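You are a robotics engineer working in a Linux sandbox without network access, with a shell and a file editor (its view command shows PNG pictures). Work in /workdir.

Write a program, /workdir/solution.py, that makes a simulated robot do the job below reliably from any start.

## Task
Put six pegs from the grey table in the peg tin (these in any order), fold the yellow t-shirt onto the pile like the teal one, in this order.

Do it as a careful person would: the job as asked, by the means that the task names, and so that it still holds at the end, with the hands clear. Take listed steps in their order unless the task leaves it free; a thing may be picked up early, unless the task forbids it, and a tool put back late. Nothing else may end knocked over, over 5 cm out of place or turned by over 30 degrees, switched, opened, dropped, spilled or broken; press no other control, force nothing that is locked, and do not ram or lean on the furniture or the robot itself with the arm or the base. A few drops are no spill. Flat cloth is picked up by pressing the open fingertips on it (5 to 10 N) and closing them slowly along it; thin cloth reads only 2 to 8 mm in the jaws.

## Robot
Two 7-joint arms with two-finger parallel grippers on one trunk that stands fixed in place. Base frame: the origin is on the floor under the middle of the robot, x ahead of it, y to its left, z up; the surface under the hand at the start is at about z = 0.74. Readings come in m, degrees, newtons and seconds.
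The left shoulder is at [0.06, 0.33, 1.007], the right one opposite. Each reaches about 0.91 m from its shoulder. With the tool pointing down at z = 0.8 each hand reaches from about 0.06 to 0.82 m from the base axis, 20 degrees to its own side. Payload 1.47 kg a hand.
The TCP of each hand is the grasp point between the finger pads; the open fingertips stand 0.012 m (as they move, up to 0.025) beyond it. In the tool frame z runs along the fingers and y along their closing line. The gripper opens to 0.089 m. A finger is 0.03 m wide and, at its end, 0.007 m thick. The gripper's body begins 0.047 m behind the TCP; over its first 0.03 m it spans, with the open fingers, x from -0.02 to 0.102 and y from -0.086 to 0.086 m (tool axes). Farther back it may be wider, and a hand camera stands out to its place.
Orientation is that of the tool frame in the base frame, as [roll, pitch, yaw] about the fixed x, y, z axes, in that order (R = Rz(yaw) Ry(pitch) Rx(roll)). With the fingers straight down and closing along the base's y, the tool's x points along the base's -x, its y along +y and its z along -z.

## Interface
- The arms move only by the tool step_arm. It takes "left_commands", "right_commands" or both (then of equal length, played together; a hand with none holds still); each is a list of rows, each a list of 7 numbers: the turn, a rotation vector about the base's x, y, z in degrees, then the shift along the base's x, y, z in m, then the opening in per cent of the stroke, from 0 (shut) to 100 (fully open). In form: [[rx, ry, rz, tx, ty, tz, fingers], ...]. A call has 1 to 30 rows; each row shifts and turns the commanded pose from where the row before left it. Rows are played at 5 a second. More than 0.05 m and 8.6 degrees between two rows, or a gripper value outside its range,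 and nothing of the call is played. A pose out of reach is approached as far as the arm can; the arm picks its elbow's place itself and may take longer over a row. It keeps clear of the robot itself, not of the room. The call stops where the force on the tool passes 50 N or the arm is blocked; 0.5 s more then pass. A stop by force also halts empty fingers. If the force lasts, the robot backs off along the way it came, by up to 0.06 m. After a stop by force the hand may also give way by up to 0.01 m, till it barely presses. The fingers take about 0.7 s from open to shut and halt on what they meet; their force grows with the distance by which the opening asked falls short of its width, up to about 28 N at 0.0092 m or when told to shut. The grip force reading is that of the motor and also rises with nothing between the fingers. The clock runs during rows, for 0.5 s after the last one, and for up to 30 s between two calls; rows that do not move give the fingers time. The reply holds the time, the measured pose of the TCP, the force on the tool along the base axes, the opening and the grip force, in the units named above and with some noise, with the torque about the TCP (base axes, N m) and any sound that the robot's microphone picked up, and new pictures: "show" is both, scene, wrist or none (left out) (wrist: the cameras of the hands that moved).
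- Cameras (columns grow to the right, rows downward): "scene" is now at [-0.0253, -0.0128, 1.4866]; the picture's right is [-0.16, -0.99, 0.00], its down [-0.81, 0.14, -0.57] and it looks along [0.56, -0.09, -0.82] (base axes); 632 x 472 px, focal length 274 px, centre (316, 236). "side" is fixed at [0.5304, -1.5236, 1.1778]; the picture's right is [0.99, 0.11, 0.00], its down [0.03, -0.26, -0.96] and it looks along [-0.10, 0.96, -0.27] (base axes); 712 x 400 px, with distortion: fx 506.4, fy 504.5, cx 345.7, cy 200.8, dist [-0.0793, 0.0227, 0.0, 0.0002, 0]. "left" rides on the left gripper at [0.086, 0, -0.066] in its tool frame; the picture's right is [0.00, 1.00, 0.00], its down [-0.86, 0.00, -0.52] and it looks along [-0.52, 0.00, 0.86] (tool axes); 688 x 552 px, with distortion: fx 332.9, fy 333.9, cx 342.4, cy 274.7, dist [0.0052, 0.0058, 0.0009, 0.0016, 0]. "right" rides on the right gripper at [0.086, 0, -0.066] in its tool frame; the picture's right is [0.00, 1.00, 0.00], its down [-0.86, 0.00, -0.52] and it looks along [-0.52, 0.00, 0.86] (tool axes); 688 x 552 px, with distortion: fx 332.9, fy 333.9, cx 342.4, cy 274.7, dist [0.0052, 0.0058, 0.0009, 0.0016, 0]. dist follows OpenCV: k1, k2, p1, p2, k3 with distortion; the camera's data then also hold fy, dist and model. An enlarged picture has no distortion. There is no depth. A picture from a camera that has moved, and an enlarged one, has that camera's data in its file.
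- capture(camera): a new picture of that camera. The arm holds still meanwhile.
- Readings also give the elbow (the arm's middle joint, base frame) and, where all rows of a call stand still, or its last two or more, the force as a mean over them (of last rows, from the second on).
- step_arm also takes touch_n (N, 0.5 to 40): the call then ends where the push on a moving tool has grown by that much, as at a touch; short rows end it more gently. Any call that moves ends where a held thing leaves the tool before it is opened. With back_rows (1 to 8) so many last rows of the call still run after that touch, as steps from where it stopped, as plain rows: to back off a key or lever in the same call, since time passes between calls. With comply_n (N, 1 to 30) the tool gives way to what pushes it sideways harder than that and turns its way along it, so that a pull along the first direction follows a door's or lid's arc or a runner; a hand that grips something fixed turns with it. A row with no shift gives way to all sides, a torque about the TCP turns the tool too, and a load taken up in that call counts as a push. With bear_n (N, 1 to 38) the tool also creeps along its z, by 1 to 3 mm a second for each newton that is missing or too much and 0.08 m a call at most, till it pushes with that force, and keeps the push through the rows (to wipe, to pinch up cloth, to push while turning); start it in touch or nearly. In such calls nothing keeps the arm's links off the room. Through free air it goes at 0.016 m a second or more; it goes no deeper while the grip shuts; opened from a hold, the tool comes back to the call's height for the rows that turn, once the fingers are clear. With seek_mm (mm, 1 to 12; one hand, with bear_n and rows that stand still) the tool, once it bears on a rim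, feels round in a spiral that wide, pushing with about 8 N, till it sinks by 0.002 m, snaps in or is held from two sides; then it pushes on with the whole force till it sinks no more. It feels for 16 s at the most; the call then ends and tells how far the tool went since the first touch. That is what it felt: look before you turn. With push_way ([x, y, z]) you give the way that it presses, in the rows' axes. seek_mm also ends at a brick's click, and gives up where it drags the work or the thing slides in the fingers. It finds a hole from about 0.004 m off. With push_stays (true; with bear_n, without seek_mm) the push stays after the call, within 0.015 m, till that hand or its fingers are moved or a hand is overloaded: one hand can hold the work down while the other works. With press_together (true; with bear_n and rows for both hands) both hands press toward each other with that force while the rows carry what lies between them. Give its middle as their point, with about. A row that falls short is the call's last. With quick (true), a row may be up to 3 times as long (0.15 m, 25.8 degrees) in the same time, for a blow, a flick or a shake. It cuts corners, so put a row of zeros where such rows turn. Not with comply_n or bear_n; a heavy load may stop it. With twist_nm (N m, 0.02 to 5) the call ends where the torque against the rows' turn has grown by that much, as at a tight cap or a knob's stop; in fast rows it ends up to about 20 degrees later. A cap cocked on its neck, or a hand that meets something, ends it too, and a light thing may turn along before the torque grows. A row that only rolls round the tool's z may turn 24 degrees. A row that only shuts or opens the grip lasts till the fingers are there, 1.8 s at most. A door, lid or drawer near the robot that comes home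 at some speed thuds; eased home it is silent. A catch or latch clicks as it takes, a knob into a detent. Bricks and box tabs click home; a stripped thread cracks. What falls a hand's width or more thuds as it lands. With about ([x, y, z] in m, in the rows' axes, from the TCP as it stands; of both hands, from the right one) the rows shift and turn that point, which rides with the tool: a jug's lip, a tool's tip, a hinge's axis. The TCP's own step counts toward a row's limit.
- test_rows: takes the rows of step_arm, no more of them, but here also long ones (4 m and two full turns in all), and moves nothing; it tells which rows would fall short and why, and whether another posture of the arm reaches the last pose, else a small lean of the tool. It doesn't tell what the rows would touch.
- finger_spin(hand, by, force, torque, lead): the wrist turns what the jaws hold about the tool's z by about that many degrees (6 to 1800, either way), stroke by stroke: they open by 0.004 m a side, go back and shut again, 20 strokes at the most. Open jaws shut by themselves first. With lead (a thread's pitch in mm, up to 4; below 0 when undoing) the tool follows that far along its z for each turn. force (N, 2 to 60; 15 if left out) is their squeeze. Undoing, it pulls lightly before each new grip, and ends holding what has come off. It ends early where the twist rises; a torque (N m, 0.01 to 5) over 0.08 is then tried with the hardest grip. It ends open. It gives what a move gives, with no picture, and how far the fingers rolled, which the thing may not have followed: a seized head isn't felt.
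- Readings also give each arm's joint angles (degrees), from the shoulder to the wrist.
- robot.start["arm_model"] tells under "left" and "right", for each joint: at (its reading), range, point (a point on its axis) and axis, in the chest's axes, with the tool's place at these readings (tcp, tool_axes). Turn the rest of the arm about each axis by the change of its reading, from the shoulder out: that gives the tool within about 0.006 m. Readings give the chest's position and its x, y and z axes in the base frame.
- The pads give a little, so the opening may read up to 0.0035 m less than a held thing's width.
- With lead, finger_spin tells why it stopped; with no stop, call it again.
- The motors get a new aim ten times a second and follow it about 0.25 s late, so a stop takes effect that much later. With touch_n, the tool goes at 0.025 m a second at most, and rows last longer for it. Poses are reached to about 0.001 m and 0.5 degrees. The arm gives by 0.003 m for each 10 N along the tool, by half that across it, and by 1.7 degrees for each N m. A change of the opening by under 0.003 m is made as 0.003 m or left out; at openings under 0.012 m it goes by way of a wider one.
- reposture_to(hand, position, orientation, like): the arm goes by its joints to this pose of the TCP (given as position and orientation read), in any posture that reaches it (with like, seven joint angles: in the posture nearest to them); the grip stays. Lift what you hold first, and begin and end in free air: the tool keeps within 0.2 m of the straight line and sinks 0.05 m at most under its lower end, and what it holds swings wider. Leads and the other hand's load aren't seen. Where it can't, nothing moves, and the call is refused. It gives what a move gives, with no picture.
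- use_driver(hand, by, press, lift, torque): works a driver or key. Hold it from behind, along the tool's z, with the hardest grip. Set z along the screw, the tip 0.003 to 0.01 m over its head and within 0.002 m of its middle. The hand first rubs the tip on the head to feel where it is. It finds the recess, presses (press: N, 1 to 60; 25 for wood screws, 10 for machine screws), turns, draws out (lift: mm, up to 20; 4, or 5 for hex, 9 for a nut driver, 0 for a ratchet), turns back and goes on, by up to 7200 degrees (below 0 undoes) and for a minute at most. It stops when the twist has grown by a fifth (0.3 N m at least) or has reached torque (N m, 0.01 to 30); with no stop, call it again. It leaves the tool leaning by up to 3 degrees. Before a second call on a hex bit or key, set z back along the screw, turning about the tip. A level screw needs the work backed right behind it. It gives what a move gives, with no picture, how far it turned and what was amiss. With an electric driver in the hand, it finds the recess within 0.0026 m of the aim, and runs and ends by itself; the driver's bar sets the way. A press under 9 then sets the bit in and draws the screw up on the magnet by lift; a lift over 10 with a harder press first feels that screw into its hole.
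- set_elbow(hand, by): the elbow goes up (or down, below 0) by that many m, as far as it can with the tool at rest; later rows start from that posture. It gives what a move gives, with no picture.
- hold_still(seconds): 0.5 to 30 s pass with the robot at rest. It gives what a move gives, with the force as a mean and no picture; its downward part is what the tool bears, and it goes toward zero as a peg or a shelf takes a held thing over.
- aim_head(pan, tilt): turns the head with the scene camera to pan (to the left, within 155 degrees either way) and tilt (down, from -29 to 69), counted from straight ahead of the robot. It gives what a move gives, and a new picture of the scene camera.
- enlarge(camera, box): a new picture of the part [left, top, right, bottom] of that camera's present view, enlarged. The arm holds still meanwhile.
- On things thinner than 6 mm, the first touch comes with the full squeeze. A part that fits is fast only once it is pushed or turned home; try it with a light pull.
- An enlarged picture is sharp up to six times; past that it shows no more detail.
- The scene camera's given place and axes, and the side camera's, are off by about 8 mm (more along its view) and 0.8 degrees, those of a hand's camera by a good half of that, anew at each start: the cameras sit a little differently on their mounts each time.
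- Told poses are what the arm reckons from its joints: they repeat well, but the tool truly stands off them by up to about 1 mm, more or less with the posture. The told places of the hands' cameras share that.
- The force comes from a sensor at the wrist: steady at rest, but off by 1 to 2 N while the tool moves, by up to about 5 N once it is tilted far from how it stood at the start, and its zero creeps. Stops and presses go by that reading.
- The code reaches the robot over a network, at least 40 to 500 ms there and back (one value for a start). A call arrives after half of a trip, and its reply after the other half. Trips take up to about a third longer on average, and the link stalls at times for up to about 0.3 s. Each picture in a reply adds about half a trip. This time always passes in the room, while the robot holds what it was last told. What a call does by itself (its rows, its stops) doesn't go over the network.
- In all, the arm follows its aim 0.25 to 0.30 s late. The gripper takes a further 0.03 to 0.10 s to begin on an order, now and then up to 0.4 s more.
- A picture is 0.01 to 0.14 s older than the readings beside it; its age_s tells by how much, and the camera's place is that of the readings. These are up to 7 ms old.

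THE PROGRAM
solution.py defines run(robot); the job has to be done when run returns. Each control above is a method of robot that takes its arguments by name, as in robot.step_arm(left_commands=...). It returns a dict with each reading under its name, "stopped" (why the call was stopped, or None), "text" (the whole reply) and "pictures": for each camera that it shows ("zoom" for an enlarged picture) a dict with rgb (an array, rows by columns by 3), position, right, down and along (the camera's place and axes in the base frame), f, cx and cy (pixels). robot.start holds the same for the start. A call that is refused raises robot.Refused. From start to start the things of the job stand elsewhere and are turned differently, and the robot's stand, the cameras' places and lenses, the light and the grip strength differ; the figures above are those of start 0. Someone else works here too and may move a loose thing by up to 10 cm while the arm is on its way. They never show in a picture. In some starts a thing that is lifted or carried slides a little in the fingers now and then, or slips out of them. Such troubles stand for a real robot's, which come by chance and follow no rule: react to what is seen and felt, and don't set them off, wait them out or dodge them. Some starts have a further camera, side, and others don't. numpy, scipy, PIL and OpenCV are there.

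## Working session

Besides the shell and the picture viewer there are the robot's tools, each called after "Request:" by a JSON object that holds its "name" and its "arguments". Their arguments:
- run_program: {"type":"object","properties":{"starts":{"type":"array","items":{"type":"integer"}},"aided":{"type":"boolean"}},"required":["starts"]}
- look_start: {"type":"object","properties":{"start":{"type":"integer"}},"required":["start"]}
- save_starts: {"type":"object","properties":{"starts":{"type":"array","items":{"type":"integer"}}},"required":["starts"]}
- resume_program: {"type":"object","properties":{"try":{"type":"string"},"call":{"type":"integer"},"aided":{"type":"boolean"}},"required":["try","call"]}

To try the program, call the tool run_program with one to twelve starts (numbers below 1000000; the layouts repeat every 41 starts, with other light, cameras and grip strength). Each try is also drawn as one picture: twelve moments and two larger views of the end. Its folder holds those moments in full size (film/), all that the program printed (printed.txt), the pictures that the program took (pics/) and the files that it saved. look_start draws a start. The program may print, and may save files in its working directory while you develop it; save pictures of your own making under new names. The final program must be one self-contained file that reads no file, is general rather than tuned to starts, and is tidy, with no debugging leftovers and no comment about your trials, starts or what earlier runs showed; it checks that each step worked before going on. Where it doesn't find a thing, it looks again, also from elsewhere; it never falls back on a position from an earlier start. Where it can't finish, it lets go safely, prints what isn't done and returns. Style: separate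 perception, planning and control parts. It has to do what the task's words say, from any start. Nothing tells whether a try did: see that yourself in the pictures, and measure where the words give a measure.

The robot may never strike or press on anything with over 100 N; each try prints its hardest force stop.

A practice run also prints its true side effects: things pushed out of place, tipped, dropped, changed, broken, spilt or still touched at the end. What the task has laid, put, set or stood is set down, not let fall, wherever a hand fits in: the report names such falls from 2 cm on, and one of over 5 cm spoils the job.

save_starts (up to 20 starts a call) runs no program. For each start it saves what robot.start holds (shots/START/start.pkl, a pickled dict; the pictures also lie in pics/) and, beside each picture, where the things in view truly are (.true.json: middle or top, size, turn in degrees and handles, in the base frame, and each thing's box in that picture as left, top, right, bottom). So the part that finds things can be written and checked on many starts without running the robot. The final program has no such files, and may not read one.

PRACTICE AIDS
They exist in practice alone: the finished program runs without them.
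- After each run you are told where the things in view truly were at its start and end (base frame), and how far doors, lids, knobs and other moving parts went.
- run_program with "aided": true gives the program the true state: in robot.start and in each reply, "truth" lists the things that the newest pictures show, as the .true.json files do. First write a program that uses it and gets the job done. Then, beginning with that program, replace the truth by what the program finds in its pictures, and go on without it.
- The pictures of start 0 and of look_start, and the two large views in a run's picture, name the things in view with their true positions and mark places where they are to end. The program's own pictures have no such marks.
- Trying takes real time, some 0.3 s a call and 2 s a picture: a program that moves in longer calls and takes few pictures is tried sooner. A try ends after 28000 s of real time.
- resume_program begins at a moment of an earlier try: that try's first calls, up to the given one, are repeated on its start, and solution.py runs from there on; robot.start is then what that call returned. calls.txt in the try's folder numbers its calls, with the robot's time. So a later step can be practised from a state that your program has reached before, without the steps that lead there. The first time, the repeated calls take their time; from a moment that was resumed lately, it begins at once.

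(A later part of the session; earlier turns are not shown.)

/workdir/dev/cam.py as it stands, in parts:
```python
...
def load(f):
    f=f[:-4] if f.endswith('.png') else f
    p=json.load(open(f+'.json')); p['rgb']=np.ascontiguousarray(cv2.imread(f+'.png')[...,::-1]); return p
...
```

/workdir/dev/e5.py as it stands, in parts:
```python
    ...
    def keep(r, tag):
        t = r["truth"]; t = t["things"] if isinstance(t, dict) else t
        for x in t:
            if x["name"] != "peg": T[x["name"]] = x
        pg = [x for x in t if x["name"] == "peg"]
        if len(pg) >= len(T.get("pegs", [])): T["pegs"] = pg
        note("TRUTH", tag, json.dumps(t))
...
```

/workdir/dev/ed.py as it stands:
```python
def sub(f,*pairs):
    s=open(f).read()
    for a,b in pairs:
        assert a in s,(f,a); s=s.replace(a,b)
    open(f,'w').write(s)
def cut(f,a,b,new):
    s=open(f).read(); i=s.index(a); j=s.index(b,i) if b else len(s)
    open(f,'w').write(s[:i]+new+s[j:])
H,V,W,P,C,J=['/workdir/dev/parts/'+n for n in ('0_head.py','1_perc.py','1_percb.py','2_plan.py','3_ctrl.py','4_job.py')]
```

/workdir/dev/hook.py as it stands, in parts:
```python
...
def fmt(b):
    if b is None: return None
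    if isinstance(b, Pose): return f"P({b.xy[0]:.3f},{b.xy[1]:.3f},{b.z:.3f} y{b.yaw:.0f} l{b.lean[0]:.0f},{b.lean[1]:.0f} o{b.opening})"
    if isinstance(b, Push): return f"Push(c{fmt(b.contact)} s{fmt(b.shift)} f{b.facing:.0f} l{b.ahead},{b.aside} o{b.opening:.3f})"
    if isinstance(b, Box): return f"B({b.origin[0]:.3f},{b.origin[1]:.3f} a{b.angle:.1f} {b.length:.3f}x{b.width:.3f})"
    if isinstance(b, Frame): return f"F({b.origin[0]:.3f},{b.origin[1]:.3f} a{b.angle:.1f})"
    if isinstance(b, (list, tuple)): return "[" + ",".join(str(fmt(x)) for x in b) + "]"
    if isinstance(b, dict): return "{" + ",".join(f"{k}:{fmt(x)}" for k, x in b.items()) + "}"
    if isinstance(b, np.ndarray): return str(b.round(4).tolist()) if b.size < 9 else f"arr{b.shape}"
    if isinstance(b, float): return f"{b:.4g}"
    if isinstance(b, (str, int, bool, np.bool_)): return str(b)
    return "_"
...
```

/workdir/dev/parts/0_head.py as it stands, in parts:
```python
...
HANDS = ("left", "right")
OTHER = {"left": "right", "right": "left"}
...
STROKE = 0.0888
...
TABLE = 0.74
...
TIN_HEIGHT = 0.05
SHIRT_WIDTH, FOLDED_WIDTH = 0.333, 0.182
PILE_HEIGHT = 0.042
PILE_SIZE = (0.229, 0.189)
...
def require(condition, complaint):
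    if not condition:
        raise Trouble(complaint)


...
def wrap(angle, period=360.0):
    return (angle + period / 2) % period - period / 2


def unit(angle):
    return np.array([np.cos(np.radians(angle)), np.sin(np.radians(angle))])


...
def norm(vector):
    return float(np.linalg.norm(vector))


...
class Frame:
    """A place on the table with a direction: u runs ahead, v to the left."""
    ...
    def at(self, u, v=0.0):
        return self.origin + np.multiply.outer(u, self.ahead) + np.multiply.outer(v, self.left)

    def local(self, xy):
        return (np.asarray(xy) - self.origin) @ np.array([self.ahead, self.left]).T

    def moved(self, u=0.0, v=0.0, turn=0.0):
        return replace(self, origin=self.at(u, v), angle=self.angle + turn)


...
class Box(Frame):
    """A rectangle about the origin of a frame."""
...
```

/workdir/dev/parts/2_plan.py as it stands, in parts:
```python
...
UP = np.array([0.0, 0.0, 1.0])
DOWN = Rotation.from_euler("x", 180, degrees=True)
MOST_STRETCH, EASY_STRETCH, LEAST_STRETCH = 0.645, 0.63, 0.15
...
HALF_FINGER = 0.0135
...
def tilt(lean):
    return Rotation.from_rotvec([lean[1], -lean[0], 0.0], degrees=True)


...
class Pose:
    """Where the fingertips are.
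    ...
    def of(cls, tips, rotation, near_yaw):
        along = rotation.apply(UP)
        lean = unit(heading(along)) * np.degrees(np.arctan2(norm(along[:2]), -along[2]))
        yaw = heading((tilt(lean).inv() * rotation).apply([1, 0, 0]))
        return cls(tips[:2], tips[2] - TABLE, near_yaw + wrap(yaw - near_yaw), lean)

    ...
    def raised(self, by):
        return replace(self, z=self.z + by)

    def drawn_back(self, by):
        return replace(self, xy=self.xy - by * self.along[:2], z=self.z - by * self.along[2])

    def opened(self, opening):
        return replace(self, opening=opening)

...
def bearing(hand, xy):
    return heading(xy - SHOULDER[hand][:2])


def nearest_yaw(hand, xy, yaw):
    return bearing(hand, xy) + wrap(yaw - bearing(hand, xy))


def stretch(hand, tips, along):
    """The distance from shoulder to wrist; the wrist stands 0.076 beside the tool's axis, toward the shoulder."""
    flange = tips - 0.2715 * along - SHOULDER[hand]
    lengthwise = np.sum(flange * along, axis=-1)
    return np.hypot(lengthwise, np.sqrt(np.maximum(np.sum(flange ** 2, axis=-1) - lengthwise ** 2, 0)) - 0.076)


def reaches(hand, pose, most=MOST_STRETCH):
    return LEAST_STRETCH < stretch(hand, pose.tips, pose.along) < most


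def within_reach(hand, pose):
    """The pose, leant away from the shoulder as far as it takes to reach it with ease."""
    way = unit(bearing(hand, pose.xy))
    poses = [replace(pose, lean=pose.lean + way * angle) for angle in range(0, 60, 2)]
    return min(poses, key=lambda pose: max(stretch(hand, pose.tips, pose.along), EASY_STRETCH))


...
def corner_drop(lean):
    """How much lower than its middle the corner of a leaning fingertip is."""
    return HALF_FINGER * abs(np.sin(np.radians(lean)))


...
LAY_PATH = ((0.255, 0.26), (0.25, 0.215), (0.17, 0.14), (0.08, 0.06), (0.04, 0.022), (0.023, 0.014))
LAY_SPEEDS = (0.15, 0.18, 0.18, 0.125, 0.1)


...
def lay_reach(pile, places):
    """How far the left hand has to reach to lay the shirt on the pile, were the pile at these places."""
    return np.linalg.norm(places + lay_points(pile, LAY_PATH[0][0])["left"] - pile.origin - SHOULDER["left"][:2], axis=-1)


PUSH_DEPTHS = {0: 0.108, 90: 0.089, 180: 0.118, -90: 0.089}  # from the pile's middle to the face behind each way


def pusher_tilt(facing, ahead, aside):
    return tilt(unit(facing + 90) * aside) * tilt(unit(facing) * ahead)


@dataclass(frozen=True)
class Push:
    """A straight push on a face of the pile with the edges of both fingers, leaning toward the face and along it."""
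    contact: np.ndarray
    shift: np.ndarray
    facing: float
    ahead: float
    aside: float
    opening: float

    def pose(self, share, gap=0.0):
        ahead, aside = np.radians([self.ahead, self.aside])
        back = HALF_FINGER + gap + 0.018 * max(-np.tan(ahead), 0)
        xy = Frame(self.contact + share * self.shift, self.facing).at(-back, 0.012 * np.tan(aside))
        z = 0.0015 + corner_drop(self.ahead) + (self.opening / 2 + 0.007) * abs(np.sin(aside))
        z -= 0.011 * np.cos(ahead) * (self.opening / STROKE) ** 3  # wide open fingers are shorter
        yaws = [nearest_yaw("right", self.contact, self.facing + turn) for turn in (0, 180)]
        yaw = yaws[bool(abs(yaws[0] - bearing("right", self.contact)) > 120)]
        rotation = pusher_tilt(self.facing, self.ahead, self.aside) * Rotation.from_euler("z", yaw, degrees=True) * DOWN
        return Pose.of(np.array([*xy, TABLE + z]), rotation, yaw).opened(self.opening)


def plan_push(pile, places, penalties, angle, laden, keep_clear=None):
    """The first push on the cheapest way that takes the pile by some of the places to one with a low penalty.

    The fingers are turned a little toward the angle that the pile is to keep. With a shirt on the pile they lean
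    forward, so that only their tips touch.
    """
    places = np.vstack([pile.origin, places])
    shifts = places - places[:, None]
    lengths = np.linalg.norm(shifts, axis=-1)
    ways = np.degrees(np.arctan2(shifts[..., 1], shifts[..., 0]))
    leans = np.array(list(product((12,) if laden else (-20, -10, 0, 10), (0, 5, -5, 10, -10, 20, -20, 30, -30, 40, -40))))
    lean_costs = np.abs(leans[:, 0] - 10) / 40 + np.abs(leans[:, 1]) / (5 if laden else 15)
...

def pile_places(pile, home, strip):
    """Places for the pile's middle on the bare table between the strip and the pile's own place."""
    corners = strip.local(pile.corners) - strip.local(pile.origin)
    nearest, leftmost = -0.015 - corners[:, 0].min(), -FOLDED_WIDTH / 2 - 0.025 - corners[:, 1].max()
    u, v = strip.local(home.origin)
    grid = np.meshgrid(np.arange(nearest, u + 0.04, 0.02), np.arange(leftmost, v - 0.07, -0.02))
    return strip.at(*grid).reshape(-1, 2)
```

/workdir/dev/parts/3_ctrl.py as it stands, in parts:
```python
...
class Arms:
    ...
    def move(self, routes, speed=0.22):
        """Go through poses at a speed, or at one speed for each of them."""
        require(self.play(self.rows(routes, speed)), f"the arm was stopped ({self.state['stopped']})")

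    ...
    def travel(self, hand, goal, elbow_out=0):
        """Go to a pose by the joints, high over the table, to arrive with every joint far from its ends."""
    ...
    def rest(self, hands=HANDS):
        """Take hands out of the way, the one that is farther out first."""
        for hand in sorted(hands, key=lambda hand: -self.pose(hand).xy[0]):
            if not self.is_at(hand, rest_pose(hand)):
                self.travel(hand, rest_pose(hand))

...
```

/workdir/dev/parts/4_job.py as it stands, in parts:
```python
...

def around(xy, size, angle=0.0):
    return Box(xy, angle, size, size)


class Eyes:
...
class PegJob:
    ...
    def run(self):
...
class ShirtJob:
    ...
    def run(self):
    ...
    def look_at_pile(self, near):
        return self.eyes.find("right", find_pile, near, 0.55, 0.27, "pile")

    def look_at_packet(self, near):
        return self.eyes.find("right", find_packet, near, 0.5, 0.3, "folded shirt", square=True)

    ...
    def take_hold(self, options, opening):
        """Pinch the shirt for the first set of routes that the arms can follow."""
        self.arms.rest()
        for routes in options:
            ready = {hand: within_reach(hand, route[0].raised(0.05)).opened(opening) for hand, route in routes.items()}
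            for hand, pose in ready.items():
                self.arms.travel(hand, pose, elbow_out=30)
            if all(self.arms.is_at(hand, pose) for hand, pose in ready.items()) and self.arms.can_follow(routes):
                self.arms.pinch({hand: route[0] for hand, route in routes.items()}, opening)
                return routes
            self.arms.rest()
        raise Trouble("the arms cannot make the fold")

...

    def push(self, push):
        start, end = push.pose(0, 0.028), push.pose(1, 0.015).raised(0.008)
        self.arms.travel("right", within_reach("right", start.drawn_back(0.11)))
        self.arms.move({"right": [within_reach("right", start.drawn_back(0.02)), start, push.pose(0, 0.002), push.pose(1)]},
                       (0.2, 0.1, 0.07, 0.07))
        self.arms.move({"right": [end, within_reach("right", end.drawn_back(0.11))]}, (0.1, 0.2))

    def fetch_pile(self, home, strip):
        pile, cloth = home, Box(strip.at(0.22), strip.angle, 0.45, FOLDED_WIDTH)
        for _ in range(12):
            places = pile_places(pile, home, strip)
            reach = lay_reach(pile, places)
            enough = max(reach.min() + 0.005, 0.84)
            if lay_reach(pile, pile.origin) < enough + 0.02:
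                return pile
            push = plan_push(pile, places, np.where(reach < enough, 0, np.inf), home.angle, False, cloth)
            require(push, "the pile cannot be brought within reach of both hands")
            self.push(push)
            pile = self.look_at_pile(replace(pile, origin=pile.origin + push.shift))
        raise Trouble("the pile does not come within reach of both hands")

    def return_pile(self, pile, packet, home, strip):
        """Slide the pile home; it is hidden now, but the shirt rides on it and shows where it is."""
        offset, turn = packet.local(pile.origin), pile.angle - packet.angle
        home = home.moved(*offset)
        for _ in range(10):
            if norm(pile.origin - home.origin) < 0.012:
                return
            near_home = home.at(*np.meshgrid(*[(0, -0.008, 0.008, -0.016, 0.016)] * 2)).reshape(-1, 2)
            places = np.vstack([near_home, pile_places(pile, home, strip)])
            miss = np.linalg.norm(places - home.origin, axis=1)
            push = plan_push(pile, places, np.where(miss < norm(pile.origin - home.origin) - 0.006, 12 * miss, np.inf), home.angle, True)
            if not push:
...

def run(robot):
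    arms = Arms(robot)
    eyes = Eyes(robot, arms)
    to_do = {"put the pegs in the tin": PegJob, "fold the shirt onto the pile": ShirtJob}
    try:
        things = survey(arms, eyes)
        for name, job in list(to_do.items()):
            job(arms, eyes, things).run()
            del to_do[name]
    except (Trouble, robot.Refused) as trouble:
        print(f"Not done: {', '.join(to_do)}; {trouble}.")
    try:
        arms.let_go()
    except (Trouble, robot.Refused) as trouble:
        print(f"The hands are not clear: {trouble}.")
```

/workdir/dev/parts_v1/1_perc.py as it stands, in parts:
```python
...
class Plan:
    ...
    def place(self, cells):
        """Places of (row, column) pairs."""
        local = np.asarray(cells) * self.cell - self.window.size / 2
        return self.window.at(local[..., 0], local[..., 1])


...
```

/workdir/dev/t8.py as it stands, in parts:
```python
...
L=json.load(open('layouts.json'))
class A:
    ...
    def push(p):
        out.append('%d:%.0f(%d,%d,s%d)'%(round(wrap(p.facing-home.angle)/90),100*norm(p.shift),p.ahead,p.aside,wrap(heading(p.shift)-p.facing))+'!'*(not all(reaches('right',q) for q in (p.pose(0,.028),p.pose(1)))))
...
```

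Request:
{"name": "run_program", "arguments": {"starts": [138,145,135], "aided": true}}

```text
start 138: the program ran to its end; ended at 129 s after 56 calls; force stops 0; side effects: none; picture: runs/013_start138/film.png
truly, at the start (base frame, m): peg middle [0.546, 0.586, 0.748], turned -66.0 degrees; peg tin top [0.696, 0.529, 0.744], turned -55.0 degrees; peg middle [0.525, -0.151, 0.748], turned -3.0 degrees; peg middle [0.496, -0.482, 0.748], turned 80.0 degrees; peg middle [0.542, 0.316, 0.748], turned 170.0 degrees; peg middle [0.488, 0.397, 0.748], turned -51.0 degrees; peg middle [0.504, -0.343, 0.748], turned -109.0 degrees; yellow t-shirt middle [0.626, 0.095, 0.742], its own corners (two of the hem, then the upper outer ends) [[0.394, 0.262, 0.742], [0.395, -0.071, 0.742], [0.741, -0.157, 0.743], [0.741, 0.348, 0.743]], the middle of its top edge [0.829, 0.095, 0.742], 100% lying open; folded teal t-shirt middle [0.694, -0.32, 0.771], turned -60.0 degrees; peg tin middle [0.696, 0.529, 0.765], turned -55.0 degrees; folded blue t-shirt middle [0.7, -0.316, 0.75], turned -63.0 degrees
truly, at the end (base frame, m): peg middle [0.546, 0.586, 0.748], turned -66.0 degrees; peg tin top [0.696, 0.529, 0.744], turned -55.0 degrees; peg middle [0.525, -0.151, 0.748], turned -3.0 degrees; peg middle [0.496, -0.482, 0.748], turned 80.0 degrees; peg middle [0.542, 0.316, 0.748], turned 170.0 degrees; peg middle [0.488, 0.397, 0.748], turned -51.0 degrees; peg middle [0.504, -0.343, 0.748], turned -109.0 degrees; yellow t-shirt middle [0.626, 0.095, 0.742], its own corners (two of the hem, then the upper outer ends) [[0.394, 0.262, 0.742], [0.395, -0.071, 0.742], [0.741, -0.157, 0.743], [0.741, 0.348, 0.743]], the middle of its top edge [0.829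, 0.095, 0.742], 100% lying open; fudge box middle [0.535, -0.61, 0.75], turned -8.0 degrees; blue mailer left inner wall middle [0.53, -0.743, 0.741], turned to 0.0 degrees (shut 90.0, open 0.0); blue mailer left front ear middle [0.445, -0.826, 0.741], turned to -0.0 degrees (shut 90.0, open 0.0); blue mailer left wall top middle [0.53, -0.778, 0.741], turned to 0.0 degrees (shut 90.0, open 0.0)
truly, parts that move: blue mailer left inner wall turns from 90 (shut) to 0 (open) degrees: 0 at the start, 0 to 0 on the way, 0 at the end; blue mailer left front ear turns from 90 (shut) to 0 (open) degrees: -0 at the start, -0 to -0 on the way, -0 at the end; blue mailer left wall top turns from 90 (shut) to 0 (open) degrees: 0 at the start, 0 to 0 on the way, 0 at the end

start 145: the program ran to its end; ended at 130 s after 56 calls; force stops 0; side effects: none; picture: runs/013_start145/film.png
truly, at the start (base frame, m): peg middle [0.474, -0.295, 0.748], turned -95.0 degrees; peg middle [0.531, 0.602, 0.748], turned -127.0 degrees; peg middle [0.606, 0.421, 0.748], turned -141.0 degrees; peg middle [0.491, 0.369, 0.748], turned -151.0 degrees; peg middle [0.486, -0.493, 0.748], turned -118.0 degrees; peg middle [0.563, -0.169, 0.748], turned -37.0 degrees; yellow t-shirt middle [0.676, 0.095, 0.742], its own corners (two of the hem, then the upper outer ends) [[0.445, 0.262, 0.742], [0.445, -0.071, 0.742], [0.791, -0.157, 0.743], [0.791, 0.347, 0.743]], the middle of its top edge [0.879, 0.095, 0.742], 100% lying open; folded teal t-shirt middle [0.766, -0.336, 0.771], turned -81.0 degrees
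truly, at the end (base frame, m): peg middle [0.474, -0.295, 0.748], turned -95.0 degrees; peg tin top [0.765, 0.52, 0.744], turned -8.0 degrees; peg middle [0.531, 0.602, 0.748], turned -127.0 degrees; peg middle [0.606, 0.421, 0.748], turned -141.0 degrees; peg middle [0.491, 0.369, 0.748], turned -151.0 degrees; peg middle [0.486, -0.493, 0.748], turned -118.0 degrees; peg middle [0.563, -0.169, 0.748], turned -37.0 degrees; yellow t-shirt middle [0.676, 0.095, 0.742], its own corners (two of the hem, then the upper outer ends) [[0.445, 0.262, 0.742], [0.445, -0.071, 0.742], [0.791, -0.157, 0.743], [0.791, 0.347, 0.743]], the middle of its top edge [0.879, 0.095, 0.742], 100% lying open; fudge box middle [0.585, -0.61, 0.75], turned -8.0 degrees

start 135: the program ran to its end; ended at 145 s after 57 calls; force stops 0; side effects: none; picture: runs/013_start135/film.png
truly, at the start (base frame, m): peg middle [0.579, 0.355, 0.748], turned -133.0 degrees; peg tin top [0.737, 0.338, 0.744], turned -13.0 degrees; peg middle [0.445, 0.264, 0.748], turned 103.0 degrees; peg middle [0.562, -0.468, 0.748], turned -13.0 degrees; peg middle [0.514, -0.579, 0.748], turned -104.0 degrees; peg middle [0.567, -0.371, 0.748], turned -38.0 degrees; peg middle [0.589, 0.141, 0.748], turned 90.0 degrees; yellow t-shirt middle [0.676, -0.105, 0.742], its own corners (two of the hem, then the upper outer ends) [[0.445, 0.062, 0.742], [0.445, -0.271, 0.742], [0.791, -0.357, 0.743], [0.791, 0.148, 0.743]], the middle of its top edge [0.879, -0.105, 0.742], 100% lying open
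truly, at the end (base frame, m): peg middle [0.579, 0.355, 0.748], turned -133.0 degrees; peg tin top [0.737, 0.338, 0.744], turned -13.0 degrees; peg middle [0.445, 0.264, 0.748], turned 103.0 degrees; peg middle [0.562, -0.468, 0.748], turned -13.0 degrees; peg middle [0.514, -0.579, 0.748], turned -104.0 degrees; peg middle [0.567, -0.371, 0.748], turned -38.0 degrees; peg middle [0.589, 0.141, 0.748], turned 90.0 degrees; yellow t-shirt middle [0.676, -0.105, 0.742], its own corners (two of the hem, then the upper outer ends) [[0.445, 0.062, 0.742], [0.445, -0.271, 0.742], [0.791, -0.357, 0.743], [0.791, 0.148, 0.743]], the middle of its top edge [0.879, -0.105, 0.742], 100% lying open
```

```bash
cd /workdir; for s in 138 145 135; do echo == $s $(grep -c REFUSED runs/013_start$s/log.txt); grep "^RES\|Trace" runs/013_start$s/log.txt | sed -e 's/, /,/g' -e 's/ oNone//g'; done; grep "fall short\|out of reach\|REFUSED" runs/013_start*/log.txt | cut -c6-190 | head -12; head -12 runs/013_start138/log.txt | cut -c1-120
```

```text
== 138 0
RES 1 0 {right:P(0.429,0.186,0.003 y-1 l0,-0),left:P(0.788,0.179,0.008 y-12 l20,-4)} [True,True] True [[54,41,0,84,0,55,56],[11,48,1,77,-1,34,1]]
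RES 1 30 {right:P(0.429,0.186,0.003 y-1 l0,-0),left:P(0.788,0.179,0.008 y-12 l20,-4)} [True,True] True [[47,42,10,83,-8,56,60],[10,49,2,77,-3,35,1]]
RES 1 60 {right:P(0.429,0.186,0.003 y-1 l0,-0),left:P(0.788,0.179,0.008 y-12 l20,-4)} [True,True] True [[25,49,42,82,-34,62,74],[-11,54,34,74,-39,41,21]]
RES -1 0 {right:P(0.430,0.028,0.003 y1 l0,0),left:P(0.788,0.036,0.008 y1 l20,0)} [True,True] True [[41,20,3,117,-2,42,44],[28,62,-8,52,-2,48,28]]
RES -1 30 {right:P(0.430,0.028,0.003 y1 l0,0),left:P(0.788,0.036,0.008 y1 l20,0)} [True,True] True [[25,21,20,117,-10,44,50],[28,63,-8,51,-2,49,28]]
RES -1 60 {right:P(0.430,0.028,0.003 y1 l0,0),left:P(0.788,0.036,0.008 y1 l20,0)} [True,True] True [[3,27,44,117,-26,46,60],[11,66,29,50,-43,54,42]]
== 145 0
RES 1 0 {right:P(0.480,0.186,0.003 y-1 l0,-0),left:P(0.841,0.179,0.011 y-1 l35,-1)} [True,True] True [[50,48,2,71,-1,61,52],[3,54,12,74,-38,21,38]]
RES 1 30 {right:P(0.480,0.186,0.003 y-1 l0,-0),left:P(0.841,0.179,0.011 y-1 l35,-1)} [True,True] True [[54,48,-5,71,4,61,50],[3,54,12,74,-38,20,38]]
RES 1 60 {right:P(0.480,0.186,0.003 y-1 l0,-0),left:P(0.841,0.179,0.011 y-1 l35,-1)} [True,True] True [[28,54,36,70,-31,65,67],[-2,55,18,73,-47,23,42]]
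RES -1 0 {right:P(0.480,0.028,0.003 y1 l0,0),left:P(0.840,0.034,0.010 y-10 l30,-5)} [True,True] True [[41,26,-1,108,0,46,39],[26,66,-9,52,0,32,15]]
RES -1 30 {right:P(0.480,0.028,0.003 y1 l0,0),left:P(0.840,0.034,0.010 y-10 l30,-5)} [True,True] True [[21,28,21,108,-13,47,48],[26,66,-8,52,0,31,15]]
RES -1 60 {right:P(0.480,0.028,0.003 y1 l0,0),left:P(0.840,0.034,0.010 y-10 l30,-5)} [True,True] True [[5,33,40,107,-28,50,58],[12,68,21,50,-38,36,30]]
== 135 1
RES 1 0 {left:P(0.480,-0.014,0.003 y-1 l0,-0),right:P(0.841,-0.021,0.011 y-1 l35,-1)} [True,True] False [[40,25,0,110,1,45,38],[31,67,-14,53,-9,28,37]]
RES 1 30 {left:P(0.480,-0.014,0.003 y-1 l0,-0),right:P(0.841,-0.021,0.011 y-1 l35,-1)} [True,True] False [[17,26,24,110,-15,46,49],[32,67,-15,52,-7,29,36]]
RES 1 60 {left:P(0.480,-0.014,0.003 y-1 l0,-0),right:P(0.841,-0.021,0.011 y-1 l35,-1)} [True,True] True [[2,32,41,109,-27,50,56],[16,68,17,50,-48,36,52]]
RES -1 0 {left:P(0.480,-0.172,0.003 y1 l0,0),right:P(0.841,-0.164,0.011 y7 l35,4)} [True,True] True [[49,46,2,76,-2,59,52],[4,55,10,74,-29,18,26]]
RES -1 30 {left:P(0.480,-0.172,0.003 y1 l0,0),right:P(0.841,-0.164,0.011 y7 l35,4)} [True,True] True [[46,46,6,76,-5,59,54],[4,55,11,74,-31,19,27]]
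RES -1 60 {left:P(0.480,-0.172,0.003 y1 l0,0),right:P(0.841,-0.164,0.011 y7 l35,4)} [True,True] True [[26,52,38,74,-32,64,68],[0,56,17,73,-41,21,33]]
013_start135/log.txt:   TEXT left hand would fall short: row 3, 6 (row 3: the arm would meet the other arm; short by 0.067 m and 0.0 degrees; another posture of the arm reaches the last
013_start135/log.txt:   TEXT left hand would fall short: row 3, 6 (row 3: the arm would meet the other arm; short by 0.065 m and 0.0 degrees; another posture of the arm reaches the last
013_start135/log.txt:  REFUSED reposture_to it found no way there; nothing moved
  #1 t2 r3 REPOSTURE right [-40, -30, -2, 132, -1, 78, -101] None
  #2 t5 r6 REPOSTURE left [-40, -30, -2, 132, -1, 78, -102] None
  #3 t9 r11 REPOSTURE right [54, 35, 0, 75, 0, 70, 55] None
  #4 t11 r14  r3 P(0.429,0.186,0.054 y-1 l0,0 o0.036) F[-0.4,0.1,0.2] q[54,41,0,84,0,55,56]
  #5 t14 r18 REPOSTURE left [11, 42, 1, 71, -1, 47, 1] None
  #6 t15 r19  l3 P(0.789,0.180,0.060 y-12 l20,-4 o0.036) F[0.2,0.0,0.1] q[11,48,1,77,-1,34,1]
   TEXT every row is in reach
RES 1 0 {right:P(0.429,0.186,0.003 y-1 l0,-0 oNone),left:P(0.788,0.179,0.008 y-12 l20,-4 oNone)} [True, True] True [[54,
  #8 t16 r22  l3 P(0.788,0.180,0.160 y-12 l20,-4 o0.036) F[0.6,0.4,0.4] q[11,41,1,72,-1,46,1]
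  #9 t19 r25 REPOSTURE left [-40, -30, -2, 132, -1, 78, -102] None
  #10 t20 r26  r3 P(0.429,0.185,0.159 y-1 l0,0 o0.036) F[0.0,0.3,-0.4] q[54,34,0,76,0,69,56]
  #11 t25 r32 REPOSTURE right [-40, -30, -2, 132, -1, 78, -101] None
```

```bash
cd /workdir/dev; sed -i 's/elbow_out=30/elbow_out=60/' parts/4_job.py; cat t8.py; python3 -c "
import json; L=json.load(open('layouts.json')); k=list(L)[0] if isinstance(L,dict) else 0; print(str(L[k])[:900])"
```

```text
# offline check of the fold and push planning on all layouts
import glob,json,time,sys
for f in sorted(glob.glob('/workdir/dev/parts/*.py')): exec(open(f).read())
L=json.load(open('layouts.json'))
class A:
    def __getattr__(s,n): return lambda *a,**k: None
t0=time.time()
for k,T in L.items():
    if sys.argv[1:] and k not in sys.argv[1:]: continue
    sh=Frame(np.array(T['shirt'][:2]),T['shirt'][2]).moved(-.232); out=[k]
    for line,side,drag in ((sh.moved(v=.09),1,.02),(sh.moved(v=-.067),-1,0)):
        o=side_folds(line,side,drag)
        if not o: out.append('NOFOLD'); continue
        (n,rn),(f,rf)=o[0].items(); out.append('%s%d/%d'%(f[0],norm(rf[0].lean),rf[0].yaw))
    strip=sh.moved(v=.023); home=Box(np.array(T['teal'][:2]),T['teal'][2],.214,.177)
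    j=ShirtJob(A(),A(),None); cur=[home]
    def push(p):
        out.append('%d:%.0f(%d,%d,s%d)'%(round(wrap(p.facing-home.angle)/90),100*norm(p.shift),p.ahead,p.aside,wrap(heading(p.shift)-p.facing))+'!'*(not all(reaches('right',q) for q in (p.pose(0,.028),p.pose(1)))))
    j.push=push; j.look_at_pile=j.look_at_packet=lambda n:n
    try:
        pile=j.fetch_pile(home,strip); r=half_fold(strip,pile,8)
        out.append('| %.2f l%d e%d y%d|'%(lay_reach(pile,pile.origin),max(norm(p.lean) for p in r['left']),norm(r['left'][-1].lean),r['left'][0].yaw)+'!'*(not all(reaches(h,p) for h in HANDS for p in r[h])))
        j.return_pile(pile,pile,home,strip)
    except Trouble as e: out.append(str(e))
    print(*out)
print(time.time()-t0)
{'tin': [0.805, 0.388, 11.0], 'shirt': [0.576, -0.055, 0.0], 'pegs': [[0.658, -0.649, 8.0], [0.393, -0.658, 127.0], [0.378, 0.426, 87.0], [0.621, 0.388, 132.0], [0.458, 0.158, 148.0], [0.394, -0.428, 169.0]], 'teal': [0.692, -0.46, 1.0]}
```

```bash
cd /workdir/dev; python3 t8.py | cut -c1-170
```

```text
0 r15/0 r20/0 1:18(10,0,s3) -2:12(-20,0,s-1) | 0.84 l43 e8 y90| 0:10(12,0,s-1) -1:18(12,0,s9)
1 l20/0 l15/0 1:12(10,0,s15) 1:4(10,0,s15) | 0.84 l42 e8 y90| -1:12(12,0,s15) -1:4(12,0,s15)
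2 l20/-11 l20/0 1:14(10,0,s6) | 0.84 l43 e8 y90| -1:14(12,0,s6)
3 l25/0 l20/0 1:14(10,0,s0) | 0.83 l40 e8 y87| -1:14(12,0,s0)
4 r5/0 r10/0 -2:22(-10,0,s-8) | 0.84 l43 e8 y90| -1:12(12,0,s31) 0:14(12,0,s0) 1:7(12,0,s-10)
5 l20/-8 l20/2 1:14(10,0,s8) | 0.83 l41 e8 y92| -1:14(12,0,s8)
6 l19/-5 l20/-1 1:12(10,0,s18) 1:10(10,0,s18) | 0.84 l43 e8 y88| -1:8(12,10,s17) -1:12(12,0,s21) -1:2(12,5,s-1)
7 r0/0 r5/0 1:12(10,0,s15) -2:19(-10,0,s-4) | 0.83 l41 e8 y90| -1:12(12,0,s25) 0:17(12,0,s-7)
8 r20/11 r25/0 -2:6(-20,0,s5) 1:22(10,0,s13) | 0.84 l43 e8 y90| -1:12(12,0,s28) -1:12(12,0,s28)
9 l25/0 l20/0 -2:12(-10,0,s-12) -2:8(10,0,s-12) | 0.84 l42 e7 y90| 0:20(12,0,s-12)
10 l10/0 l5/0 1:20(10,0,s7) | 0.84 l43 e7 y90| -1:20(12,0,s7)
11 l0/0 l0/0 -2:10(0,0,s-6) | 0.83 l41 e8 y90| 0:10(12,0,s-6)
12 r35/11 r35/0 1:7(-20,-40,s1) 1:7(-20,-30,s20) 1:10(-20,-10,s20) -2:12(-20,0,s-10) | 0.83 l41 e11 y80| -1:22(12,0,s8) 0:12(12,0,s-13) 0:3(12,0,s-13)
13 l15/0 l10/0 -2:22(-20,0,s-2) | 0.84 l43 e7 y90| 0:5(12,-10,s-14) 0:18(12,0,s0)
14 l35/-9 l30/-14 1:12(10,0,s22) 1:11(10,0,s22) | 0.83 l40 e8 y90| -1:12(12,0,s22) -1:11(12,0,s22)
15 l20/-11 l20/0 1:6(0,0,s6) | 0.84 l41 e13 y79| -1:6(12,0,s6)
16 l10/-9 l10/0 -2:18(0,0,s0) | 0.83 l41 e8 y90| 1:10(12,0,s-25) 0:13(12,0,s-6) -1:7(12,0,s7)
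17 r15/0 r20/0 1:12(10,0,s24) -2:14(0,0,s0) | 0.83 l41 e8 y90| -1:12(12,0,s14) 0:16(12,0,s2)
18 l0/0 l0/0 -2:9(10,0,s-1) | 0.83 l41 e8 y90| 0:7(12,-20,s-1) 0:2(12,0,s-1)
19 l0/0 l0/0 -2:12(10,0,s-4) | 0.84 l43 e8 y90| 1:7(12,0,s-18) 0:8(12,0,s0) -1:8(12,0,s9)
20 l40/-7 l39/-12 -1:7(-10,30,s-26) 1:12(10,-5,s30) -2:6(-20,-10,s-21) -2:13(-20,0,s-6) | 0.83 l41 e7 y90| 0:12(12,0,s-15) 0:12(12,0,s-15) 0:5(12,0,s-15)
21 l0/0 l0/0 | 0.79 l32 e7 y90|
22 l35/0 l30/-10 1:22(0,-10,s9) | 0.85 l47 e8 y90| -1:22(12,0,s9)
23 r40/25 r45/0 1:12(0,-10,s18) 1:12(10,0,s18) -2:8(-20,0,s-1) | 0.83 l41 e8 y90| -1:22(12,0,s10) 0:12(12,0,s-6)
24 l0/0 l0/0 1:12(10,0,s0) | 0.83 l41 e7 y90| -1:12(12,0,s0)
25 r10/0 r15/0 1:22(10,0,s2) | 0.84 l44 e8 y89| -1:22(12,0,s2)
26 r40/25 r45/0 1:7(10,-20,s25) 1:12(10,-5,s21) -2:12(-20,0,s0) | 0.84 l43 e8 y90| -1:16(12,0,s7) 0:18(12,0,s-4)
27 r25/13 r30/0 1:10(-10,0,s7) 1:13(10,0,s13) | 0.83 l42 e8 y87| -1:22(12,0,s10) -1:2(12,0,s10)
28 r0/0 r5/0 1:13(10,0,s7) | 0.84 l41 e23 y74| -1:13(12,0,s7)
29 l0/0 l0/0 -2:12(0,0,s-7) | 0.83 l42 e7 y90| 0:12(12,0,s-7)
30 r20/11 r25/0 -2:5(-20,5,s-4) 1:12(10,0,s18) 1:10(10,0,s18) | 0.84 l43 e7 y90| -1:12(12,0,s29) -1:12(12,0,s29)
31 l0/0 l0/0 | 0.81 l35 e11 y76|
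32 l15/0 l10/0 -2:13(10,0,s-4) | 0.84 l41 e8 y90| 1:9(12,0,s-18) 0:8(12,0,s-6) -1:9(12,0,s10)
33 l10/-6 l5/-12 1:11(10,0,s4) | 0.84 l43 e7 y90| -1:11(12,0,s4)
34 l25/0 l20/0 1:13(10,0,s4) | 0.83 l43 e8 y89| -1:13(12,0,s4)
35 l20/-11 l20/0 1:12(10,0,s17) 1:4(10,0,s17) | 0.84 l42 e8 y90| -1:12(12,0,s17) -1:4(12,0,s17)
36 r25/13 r30/0 1:15(10,0,s8) | 0.83 l41 e9 y81| -1:15(12,0,s8)
37 l35/-9 l30/-14 1:11(10,0,s22) -2:19(-20,0,s0) | 0.83 l42 e7 y90| -1:8(12,0,s18) 0:21(12,0,s-6)
38 r35/26 r40/-1 1:17(-20,0,s5) | 0.84 l43 e17 y76| -1:17(12,0,s5)
39 l10/-6 l5/-12 1:14(10,0,s8) | 0.84 l43 e7 y90| -1:14(12,0,s8)
40 l0/0 l0/0 1:3(10,0,s17) | 0.84 l42 e7 y88| -1:3(12,0,s17)
15.428540229797363
```

```bash
cd /workdir/dev; cat > p2.py <<'E'
from ed import *
cut(P,'PUSH_DEPTHS = ','def pile_places(','''PUSH_DEPTHS = {0: 0.108, 90: 0.089, 180: 0.118, -90: 0.089}  # from the pile's middle to the face behind each way
PUSH_RUN_UP = 0.028


def pusher_tilt(facing, ahead, aside):
    return tilt(unit(facing + 90) * aside) * tilt(unit(facing) * ahead)


@dataclass(frozen=True)
class Push:
    """A straight push on a face of the pile with the edges of both fingers, leaning toward the face and along it."""
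    hand: str
    contact: np.ndarray
    shift: np.ndarray
    facing: float
    ahead: float
    aside: float
    opening: float

    def pose(self, share, gap=0.0):
        """The pose after a share of the push; the hand's camera trails where the wrist can turn that far."""
        ahead, aside = np.radians([self.ahead, self.aside])
        back = HALF_FINGER + gap + 0.018 * max(-np.tan(ahead), 0)
        xy = Frame(self.contact + share * self.shift, self.facing).at(-back, 0.012 * np.tan(aside))
        z = 0.0015 + corner_drop(self.ahead) + (self.opening / 2 + 0.007) * abs(np.sin(aside))
        z -= 0.011 * np.cos(ahead) * (self.opening / STROKE) ** 3  # wide open fingers are shorter
        trails = abs(wrap(self.facing - bearing(self.hand, self.contact))) > 50
        yaw = nearest_yaw(self.hand, self.contact, self.facing + 180 * trails)
        rotation = pusher_tilt(self.facing, self.ahead, self.aside) * Rotation.from_euler("z", yaw, degrees=True) * DOWN
        return Pose.of(np.array([*xy, TABLE + z]), rotation, yaw).opened(self.opening)


def push_costs(hand, starts, shifts, facing, depth, leans, keep_clear):
    """The cost of each of some pushes on one face with each lean, and the reach or room that it leaves to spare."""
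    slants = np.arctan2(*Frame(np.zeros(2), facing).local(shifts).T[::-1])
    tips = starts + Frame(np.zeros(2), facing).at(np.full_like(slants, -depth - HALF_FINGER), -depth * np.tan(slants))
    alongs = np.array([pusher_tilt(facing, *lean).apply(-UP) for lean in leans])
    spare = np.inf
    for xy in (tips - PUSH_RUN_UP * unit(facing), tips + shifts):
        distance = stretch(hand, np.insert(xy, 2, TABLE + 0.01, axis=1)[:, None], alongs)
        spare = np.minimum(spare, np.minimum(distance - 0.2, MOST_STRETCH - 0.008 * (leans[:, 0] < 0) - distance))
        if keep_clear:
            spare = np.minimum(spare, keep_clear.distance(xy)[:, None] - 0.045)
    effort = 1 + np.abs(leans[:, 0] - 10) / 40 + np.abs(leans[:, 1]) / 12 + 4 * slants[:, None] ** 2
    return 0.12 + 0.04 * (hand == "left") + np.linalg.norm(shifts, axis=1)[:, None] * effort, spare


def plan_push(pile, places, penalties, angle, laden, keep_clear=None):
    """The first push on the cheapest way that takes the pile by some of the places to one with a low penalty.

    The fingers are turned a little toward the angle that the pile is to keep. With a shirt on the pile they lean
    forward, so that only their tips touch, but not so far that these ride up on the lowest shirt.
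    """
    places = np.vstack([pile.origin, places])
    shifts = places - places[:, None]
    lengths = np.linalg.norm(shifts, axis=-1)
    ways = np.degrees(np.arctan2(shifts[..., 1], shifts[..., 0]))
    leans = np.array(list(product((13,) if laden else (-20, -10, 0, 10), (0, 5, -5, 10, -10, 20, -20, 30, -30, 40, -40))))
    costs, firsts = np.full_like(lengths, np.inf), {}
    for hand, (face, depth) in product(HANDS, PUSH_DEPTHS.items()):
        slants = wrap(ways - pile.angle - face)
        rows, columns = np.nonzero((np.abs(slants) < (33 if face % 180 else 22)) & (lengths > 0.004))
        cost, spare = push_costs(hand, places[rows], shifts[rows, columns], pile.angle + face, depth, leans, keep_clear)
        cost += 0.4 * ((spare < 0.02) & (rows[:, None] > 0))  # later pushes start only about where they are planned to
        cost[spare < 0.006] = np.inf
        better = cost.min(axis=1) < costs[rows, columns]
        costs[rows[better], columns[better]] = cost.min(axis=1)[better]
        firsts.update({columns[i]: (hand, face, *leans[cost[i].argmin()]) for i in np.flatnonzero(better & (rows == 0))})
    totals, previous = dijkstra(np.where(np.isfinite(costs), costs, 0), indices=0, return_predecessors=True)
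    step = 1 + np.argmin(totals[1:] + penalties)
    if not np.isfinite(totals[step] + penalties[step - 1]):
        return None
    while previous[step]:
        step = previous[step]
    hand, face, ahead, aside = firsts[step]
    facing, depth = pile.angle + face, PUSH_DEPTHS[face]
    offset = -depth * np.tan(np.radians(ways[0, step] - facing))
    room = PILE_SIZE[int(face % 180 == 0)] - 2 * abs(offset) - 0.036
    level = (0.004 if laden else 0.01) / max(abs(np.sin(np.radians(aside))), 0.01) - 0.007
    opening = np.clip(min(level, room), 0.013, 0.078 if laden else STROKE)
    longest = 0.07 if opening < 0.04 else 0.15 if abs(offset) > 0.025 else 0.25
    return Push(hand, Frame(pile.origin, facing).at(-depth, offset), shifts[0, step] * min(1, longest / lengths[0, step]),
                facing + np.clip(wrap(angle - pile.angle), -5, 5), ahead, aside, opening)


''')
cut(J,'    def push(','    def fetch_pile(','''    def push(self, push):
        hand, start, end = push.hand, push.pose(0, PUSH_RUN_UP), push.pose(1, 0.015).raised(0.008)
        self.arms.rest([OTHER[hand]])
        self.arms.travel(hand, within_reach(hand, start.drawn_back(0.11)))
        self.arms.move({hand: [within_reach(hand, start.drawn_back(0.02)), start, push.pose(0, 0.002), push.pose(1)]},
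                       (0.2, 0.1, 0.07, 0.07))
        self.arms.move({hand: [end, within_reach(hand, end.drawn_back(0.11))]}, (0.1, 0.2))
        self.arms.rest(["left"])

''')
sub(J,('0.84)','0.845)'))
sub('hook.py',('f"Push(c','f"Push({b.hand[0]} c'))
sub('pp.py',(r'Push\(c',r'Push\(\w? ?c'))
sub('t8.py',("'%d:%.0f","p.hand[0]+'%d:%.0f"),("reaches('right',q)","reaches(p.hand,q)"))
E
python3 p2.py; python3 t8.py | cut -c1-170
```

```text
0 r15/0 r20/0 r1:18(10,0,s3) r-2:10(-20,0,s-12) | 0.84 l43 e8 y90| r-1:20(13,0,s4) r0:9(13,0,s-1)
1 l20/0 l15/0 r1:17(10,0,s7) | 0.84 l44 e8 y90| r-1:17(13,0,s7)
2 l20/-11 l20/0 r1:14(10,0,s6) | 0.84 l43 e8 y90| r-1:14(13,0,s6)
3 l25/0 l20/0 r1:12(10,0,s2) | 0.84 l44 e8 y86| r-1:12(13,0,s2)
4 r5/0 r10/0 r-2:23(-10,0,s-3) | 0.84 l43 e8 y90| l0:7(13,-20,s-5) l0:7(13,-20,s-19) r0:7(13,5,s8) r0:3(13,0,s8)
5 l20/-8 l20/2 r1:12(10,0,s9) | 0.84 l43 e8 y92| r-1:12(13,0,s9)
6 l19/-5 l20/-1 r1:15(10,0,s18) r1:7(10,0,s18) | 0.84 l43 e8 y88| l-1:8(13,0,s3) r-1:14(13,0,s25)
7 r0/0 r5/0 r1:15(10,0,s15) r-2:15(-10,0,s-5) | 0.84 l43 e8 y90| r-1:15(13,0,s22) r0:7(13,10,s-8) r0:6(13,0,s-8)
8 r20/11 r25/0 r-2:8(-20,0,s3) r1:22(10,0,s8) | 0.84 l43 e8 y90| r-1:20(13,0,s3) r0:10(13,0,s-8)
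9 l25/0 l20/0 r-2:15(-10,0,s-12) r-2:5(10,0,s-12) | 0.84 l42 e7 y90| l0:12(13,0,s-12) r0:8(13,0,s-11)
10 l10/0 l5/0 r1:20(10,0,s7) | 0.84 l43 e7 y90| r-1:20(13,0,s7)
11 l0/0 l0/0 r-2:10(0,0,s-6) | 0.83 l41 e8 y90| l0:7(13,-5,s-6) r0:3(13,0,s-6)
12 r35/11 r35/0 r1:7(-20,-40,s1) r1:7(-20,-30,s20) r1:10(-20,-10,s20) r-2:13(-20,0,s-1) | 0.84 l45 e15 y80| r0:16(13,0,s-5) r-1:22(13,0,s6)
13 l15/0 l10/0 r-2:20(-20,0,s-10) | 0.84 l43 e7 y90| l0:9(13,0,s-19) r0:12(13,0,s-3)
14 l35/-9 l30/-14 r1:15(10,0,s24) r-2:6(-10,0,s4) | 0.84 l45 e8 y90| r-1:12(13,0,s10) r0:10(13,0,s-6)
15 l20/-11 l20/0 r1:6(0,0,s6) | 0.84 l41 e13 y79| r-1:6(13,0,s6)
16 l10/-9 l10/0 r-2:16(0,0,s0) | 0.84 l45 e8 y90| l0:7(13,-20,s0) l0:7(13,-20,s0) r0:2(13,0,s0)
17 r15/0 r20/0 r1:15(10,0,s24) r-2:9(0,0,s-11) | 0.83 l41 e8 y90| r-1:15(13,0,s19) r0:11(13,0,s-7)
18 l0/0 l0/0 r-2:9(10,0,s-1) | 0.83 l41 e8 y90| l0:9(13,0,s-1)
19 l0/0 l0/0 r-2:12(10,0,s-4) | 0.84 l43 e8 y90| l0:7(13,-5,s-4) l0:5(13,-5,s-4)
20 l40/-7 l39/-12 r-1:7(-10,30,s-26) r1:14(10,-5,s30) r-2:7(-20,-10,s-13) r-2:9(-10,0,s-6) | 0.84 l45 e7 y90| r0:15(13,0,s-18) r0:12(13,0,s-18)
21 l0/0 l0/0 | 0.79 l32 e7 y90|
22 l35/0 l30/-10 r1:23(0,-10,s10) | 0.84 l45 e8 y90| r-1:23(13,0,s10)
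23 r40/25 r45/0 r1:15(0,-10,s18) r-2:15(-20,0,s-10) | 0.84 l43 e8 y90| r-1:14(13,0,s8) r0:18(13,0,s-9)
24 l0/0 l0/0 r1:10(10,0,s2) | 0.84 l43 e7 y90| r-1:10(13,0,s2)
25 r10/0 r15/0 r1:22(10,0,s2) | 0.84 l44 e8 y89| r-1:22(13,0,s2)
26 r40/25 r45/0 r1:7(10,-20,s25) r1:14(10,-5,s19) r-2:10(-20,0,s0) | 0.84 l43 e8 y90| r-1:18(13,0,s6) r0:16(13,0,s-5)
27 r25/13 r30/0 r1:22(-20,0,s12) | 0.84 l44 e8 y87| r-1:22(13,0,s12)
28 r0/0 r5/0 r1:13(10,0,s7) | 0.84 l41 e23 y74| r-1:13(13,0,s7)
29 l0/0 l0/0 r-2:12(0,0,s-7) | 0.83 l42 e7 y90| l0:7(13,-5,s-7) r0:5(13,0,s-7)
30 r20/11 r25/0 r-2:9(-20,0,s9) r1:22(10,0,s7) | 0.84 l43 e7 y90| r-1:20(13,0,s8) r0:9(13,0,s-3)
31 l0/0 l0/0 | 0.81 l35 e11 y76|
32 l15/0 l10/0 r-2:13(10,0,s-4) | 0.84 l41 e8 y90| l0:7(13,-20,s-4) l0:6(13,-20,s-4)
33 l10/-6 l5/-12 r1:11(10,0,s4) | 0.84 l43 e7 y90| r-1:11(13,0,s4)
34 l25/0 l20/0 r1:13(10,0,s4) | 0.83 l43 e8 y89| r-1:13(13,0,s4)
35 l20/-11 l20/0 r1:19(10,0,s8) | 0.84 l42 e8 y90| r-1:7(13,5,s8) r-1:12(13,0,s8)
36 r25/13 r30/0 r1:16(10,0,s0) | 0.84 l43 e9 y82| r-1:16(13,0,s0)
37 l35/-9 l30/-14 r1:9(10,0,s23) r-2:18(-20,0,s-8) | 0.84 l43 e7 y90| r-1:6(13,0,s18) r0:15(13,0,s-14) r0:5(13,0,s-14)
38 r35/26 r40/-1 r1:17(-20,0,s5) | 0.84 l43 e17 y76| r-1:17(13,0,s5)
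39 l10/-6 l5/-12 r1:14(10,0,s8) | 0.84 l43 e7 y90| r-1:14(13,0,s8)
40 l0/0 l0/0 | 0.86 l48 e7 y87|
24.84095811843872
```

```bash
cd /workdir/dev; cat > p3.py <<'E'
from ed import *
s=open(P).read()
s+='''

def fetching_push(pile, home, strip):
    """The next push that brings the pile toward a place that both hands reach and that it can be pushed back from."""
    places = pile_places(pile, home, strip)
    reach = lay_reach(pile, places)
    enough = max(reach.min() + 0.005, LAY_REACH)
    if lay_reach(pile, pile.origin) < enough + 0.02:
        return None
    away = np.tile(0.02 * pile.ahead, (len(places), 1))
    spare = np.maximum(*(push_costs(hand, places, away, pile.angle, PUSH_DEPTHS[0], np.array([(LADEN_LEAN, 0)]), None)[1][:, 0]
                         for hand in HANDS))
    stranded = (spare < 0.02) & (home.local(places)[:, 0] < -0.04)
    cloth = Box(strip.at(SHIRT_LENGTH / 2), strip.angle, SHIRT_LENGTH, FOLDED_WIDTH)
    return plan_push(pile, places, np.where(reach < enough, 0.4 * stranded, np.inf), home.angle, False, cloth)


def returning_push(pile, home, strip, laden):
    """The next push that takes the pile toward its own place."""
    miss = norm(pile.origin - home.origin)
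    if miss < 0.012:
        return None
    near_home = home.at(*np.meshgrid(*[(0, -0.008, 0.008, -0.016, 0.016)] * 2)).reshape(-1, 2)
    places = np.vstack([near_home, pile_places(pile, home, strip)])
    misses = np.linalg.norm(places - home.origin, axis=1)
    return plan_push(pile, places, np.where(misses < miss - 0.006, 12 * misses, np.inf), home.angle, laden)
'''
open(P,'w').write(s)
sub(P,('PUSH_RUN_UP = 0.028','PUSH_RUN_UP = 0.028\nLADEN_LEAN = 13'),('(13,) if laden','(LADEN_LEAN,) if laden'),
('LAY_SPEEDS = (0.15, 0.18, 0.18, 0.125, 0.1)','LAY_SPEEDS = (0.15, 0.18, 0.18, 0.125, 0.1)\nLAY_REACH = 0.845  # of the left hand, from its shoulder'))
sub(H,('SHIRT_WIDTH, FOLDED_WIDTH = 0.333, 0.182','SHIRT_LENGTH, SHIRT_WIDTH, FOLDED_WIDTH = 0.445, 0.333, 0.182'))
cut(J,'    def fetch_pile(','def run(robot)','''    def fetch_pile(self, home, strip):
        """Slide the pile as near as it will come; gives where it is then."""
        pile = home
        for _ in range(MOST_PUSHES):
            push = fetching_push(pile, home, strip)
            if not push:
                break
            self.push(push)
            pile = self.look_at_pile(replace(pile, origin=pile.origin + push.shift))
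        return pile

    def return_pile(self, pile, packet, home, strip):
        """Slide the pile home; it is hidden now, but the shirt rides on it and shows where it is."""
        offset, turn = packet.local(pile.origin), pile.angle - packet.angle
        for _ in range(MOST_PUSHES):
            push = returning_push(pile, home.moved(*offset), strip, True)
            if not push:
                break
            self.push(push)
            packet = self.look_at_packet(replace(packet, origin=packet.origin + push.shift))
            pile = packet.moved(*offset, turn)
        require(norm(pile.origin - home.origin) < 0.04, "the pile is not back in its place")


''')
sub(J,('\n\n\ndef around(','\nMOST_PUSHES = 10\n\n\ndef around('))
E
python3 p3.py; python3 t8.py 4 7 9 11 13 16 18 19 29 32 37 20| cut -c1-170
```

```text
4 r5/0 r10/0 r-2:24(-10,0,s-8) | 0.83 l39 e8 y90| l0:7(13,-20,s-4) l0:7(13,-20,s-4) r0:7(13,-10,s-15) r0:3(13,0,s-15)
7 r0/0 r5/0 r1:15(10,0,s15) r-2:15(-10,0,s-5) | 0.84 l43 e8 y90| r-1:15(13,0,s22) r0:7(13,10,s-8) r0:6(13,0,s-8)
9 l25/0 l20/0 r-2:15(-10,0,s-12) r-2:5(10,0,s-12) | 0.84 l42 e7 y90| l0:12(13,0,s-12) r0:8(13,0,s-11)
11 l0/0 l0/0 r-2:10(0,0,s-6) | 0.83 l41 e8 y90| l0:7(13,-5,s-6) r0:3(13,0,s-6)
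13 l15/0 l10/0 r-2:20(-20,0,s-10) | 0.84 l43 e7 y90| l0:9(13,0,s-19) r0:12(13,0,s-3)
16 l10/-9 l10/0 r-2:16(0,0,s0) | 0.84 l45 e8 y90| l0:7(13,-20,s0) l0:7(13,-20,s0) r0:2(13,0,s0)
18 l0/0 l0/0 r-2:9(10,0,s-1) | 0.83 l41 e8 y90| l0:9(13,0,s-1)
19 l0/0 l0/0 r-2:12(10,0,s-4) | 0.84 l43 e8 y90| l0:7(13,-5,s-4) l0:5(13,-5,s-4)
20 l40/-7 l39/-12 r-1:7(-10,30,s-26) r1:14(10,-5,s30) r-2:7(-20,-10,s-13) r-2:9(-10,0,s-6) | 0.84 l45 e7 y90| r0:15(13,0,s-18) r0:12(13,0,s-18)
29 l0/0 l0/0 r-2:12(0,0,s-7) | 0.83 l42 e7 y90| l0:7(13,-5,s-7) r0:5(13,0,s-7)
32 l15/0 l10/0 r-2:15(10,0,s-2) | 0.82 l39 e8 y90| l0:7(13,-20,s-2) l0:7(13,-20,s-2)
37 l35/-9 l30/-14 r1:9(10,0,s23) r-2:18(-20,0,s-8) | 0.84 l43 e7 y90| r-1:6(13,0,s18) r0:15(13,0,s-14) r0:5(13,0,s-14)
9.000494956970215
```

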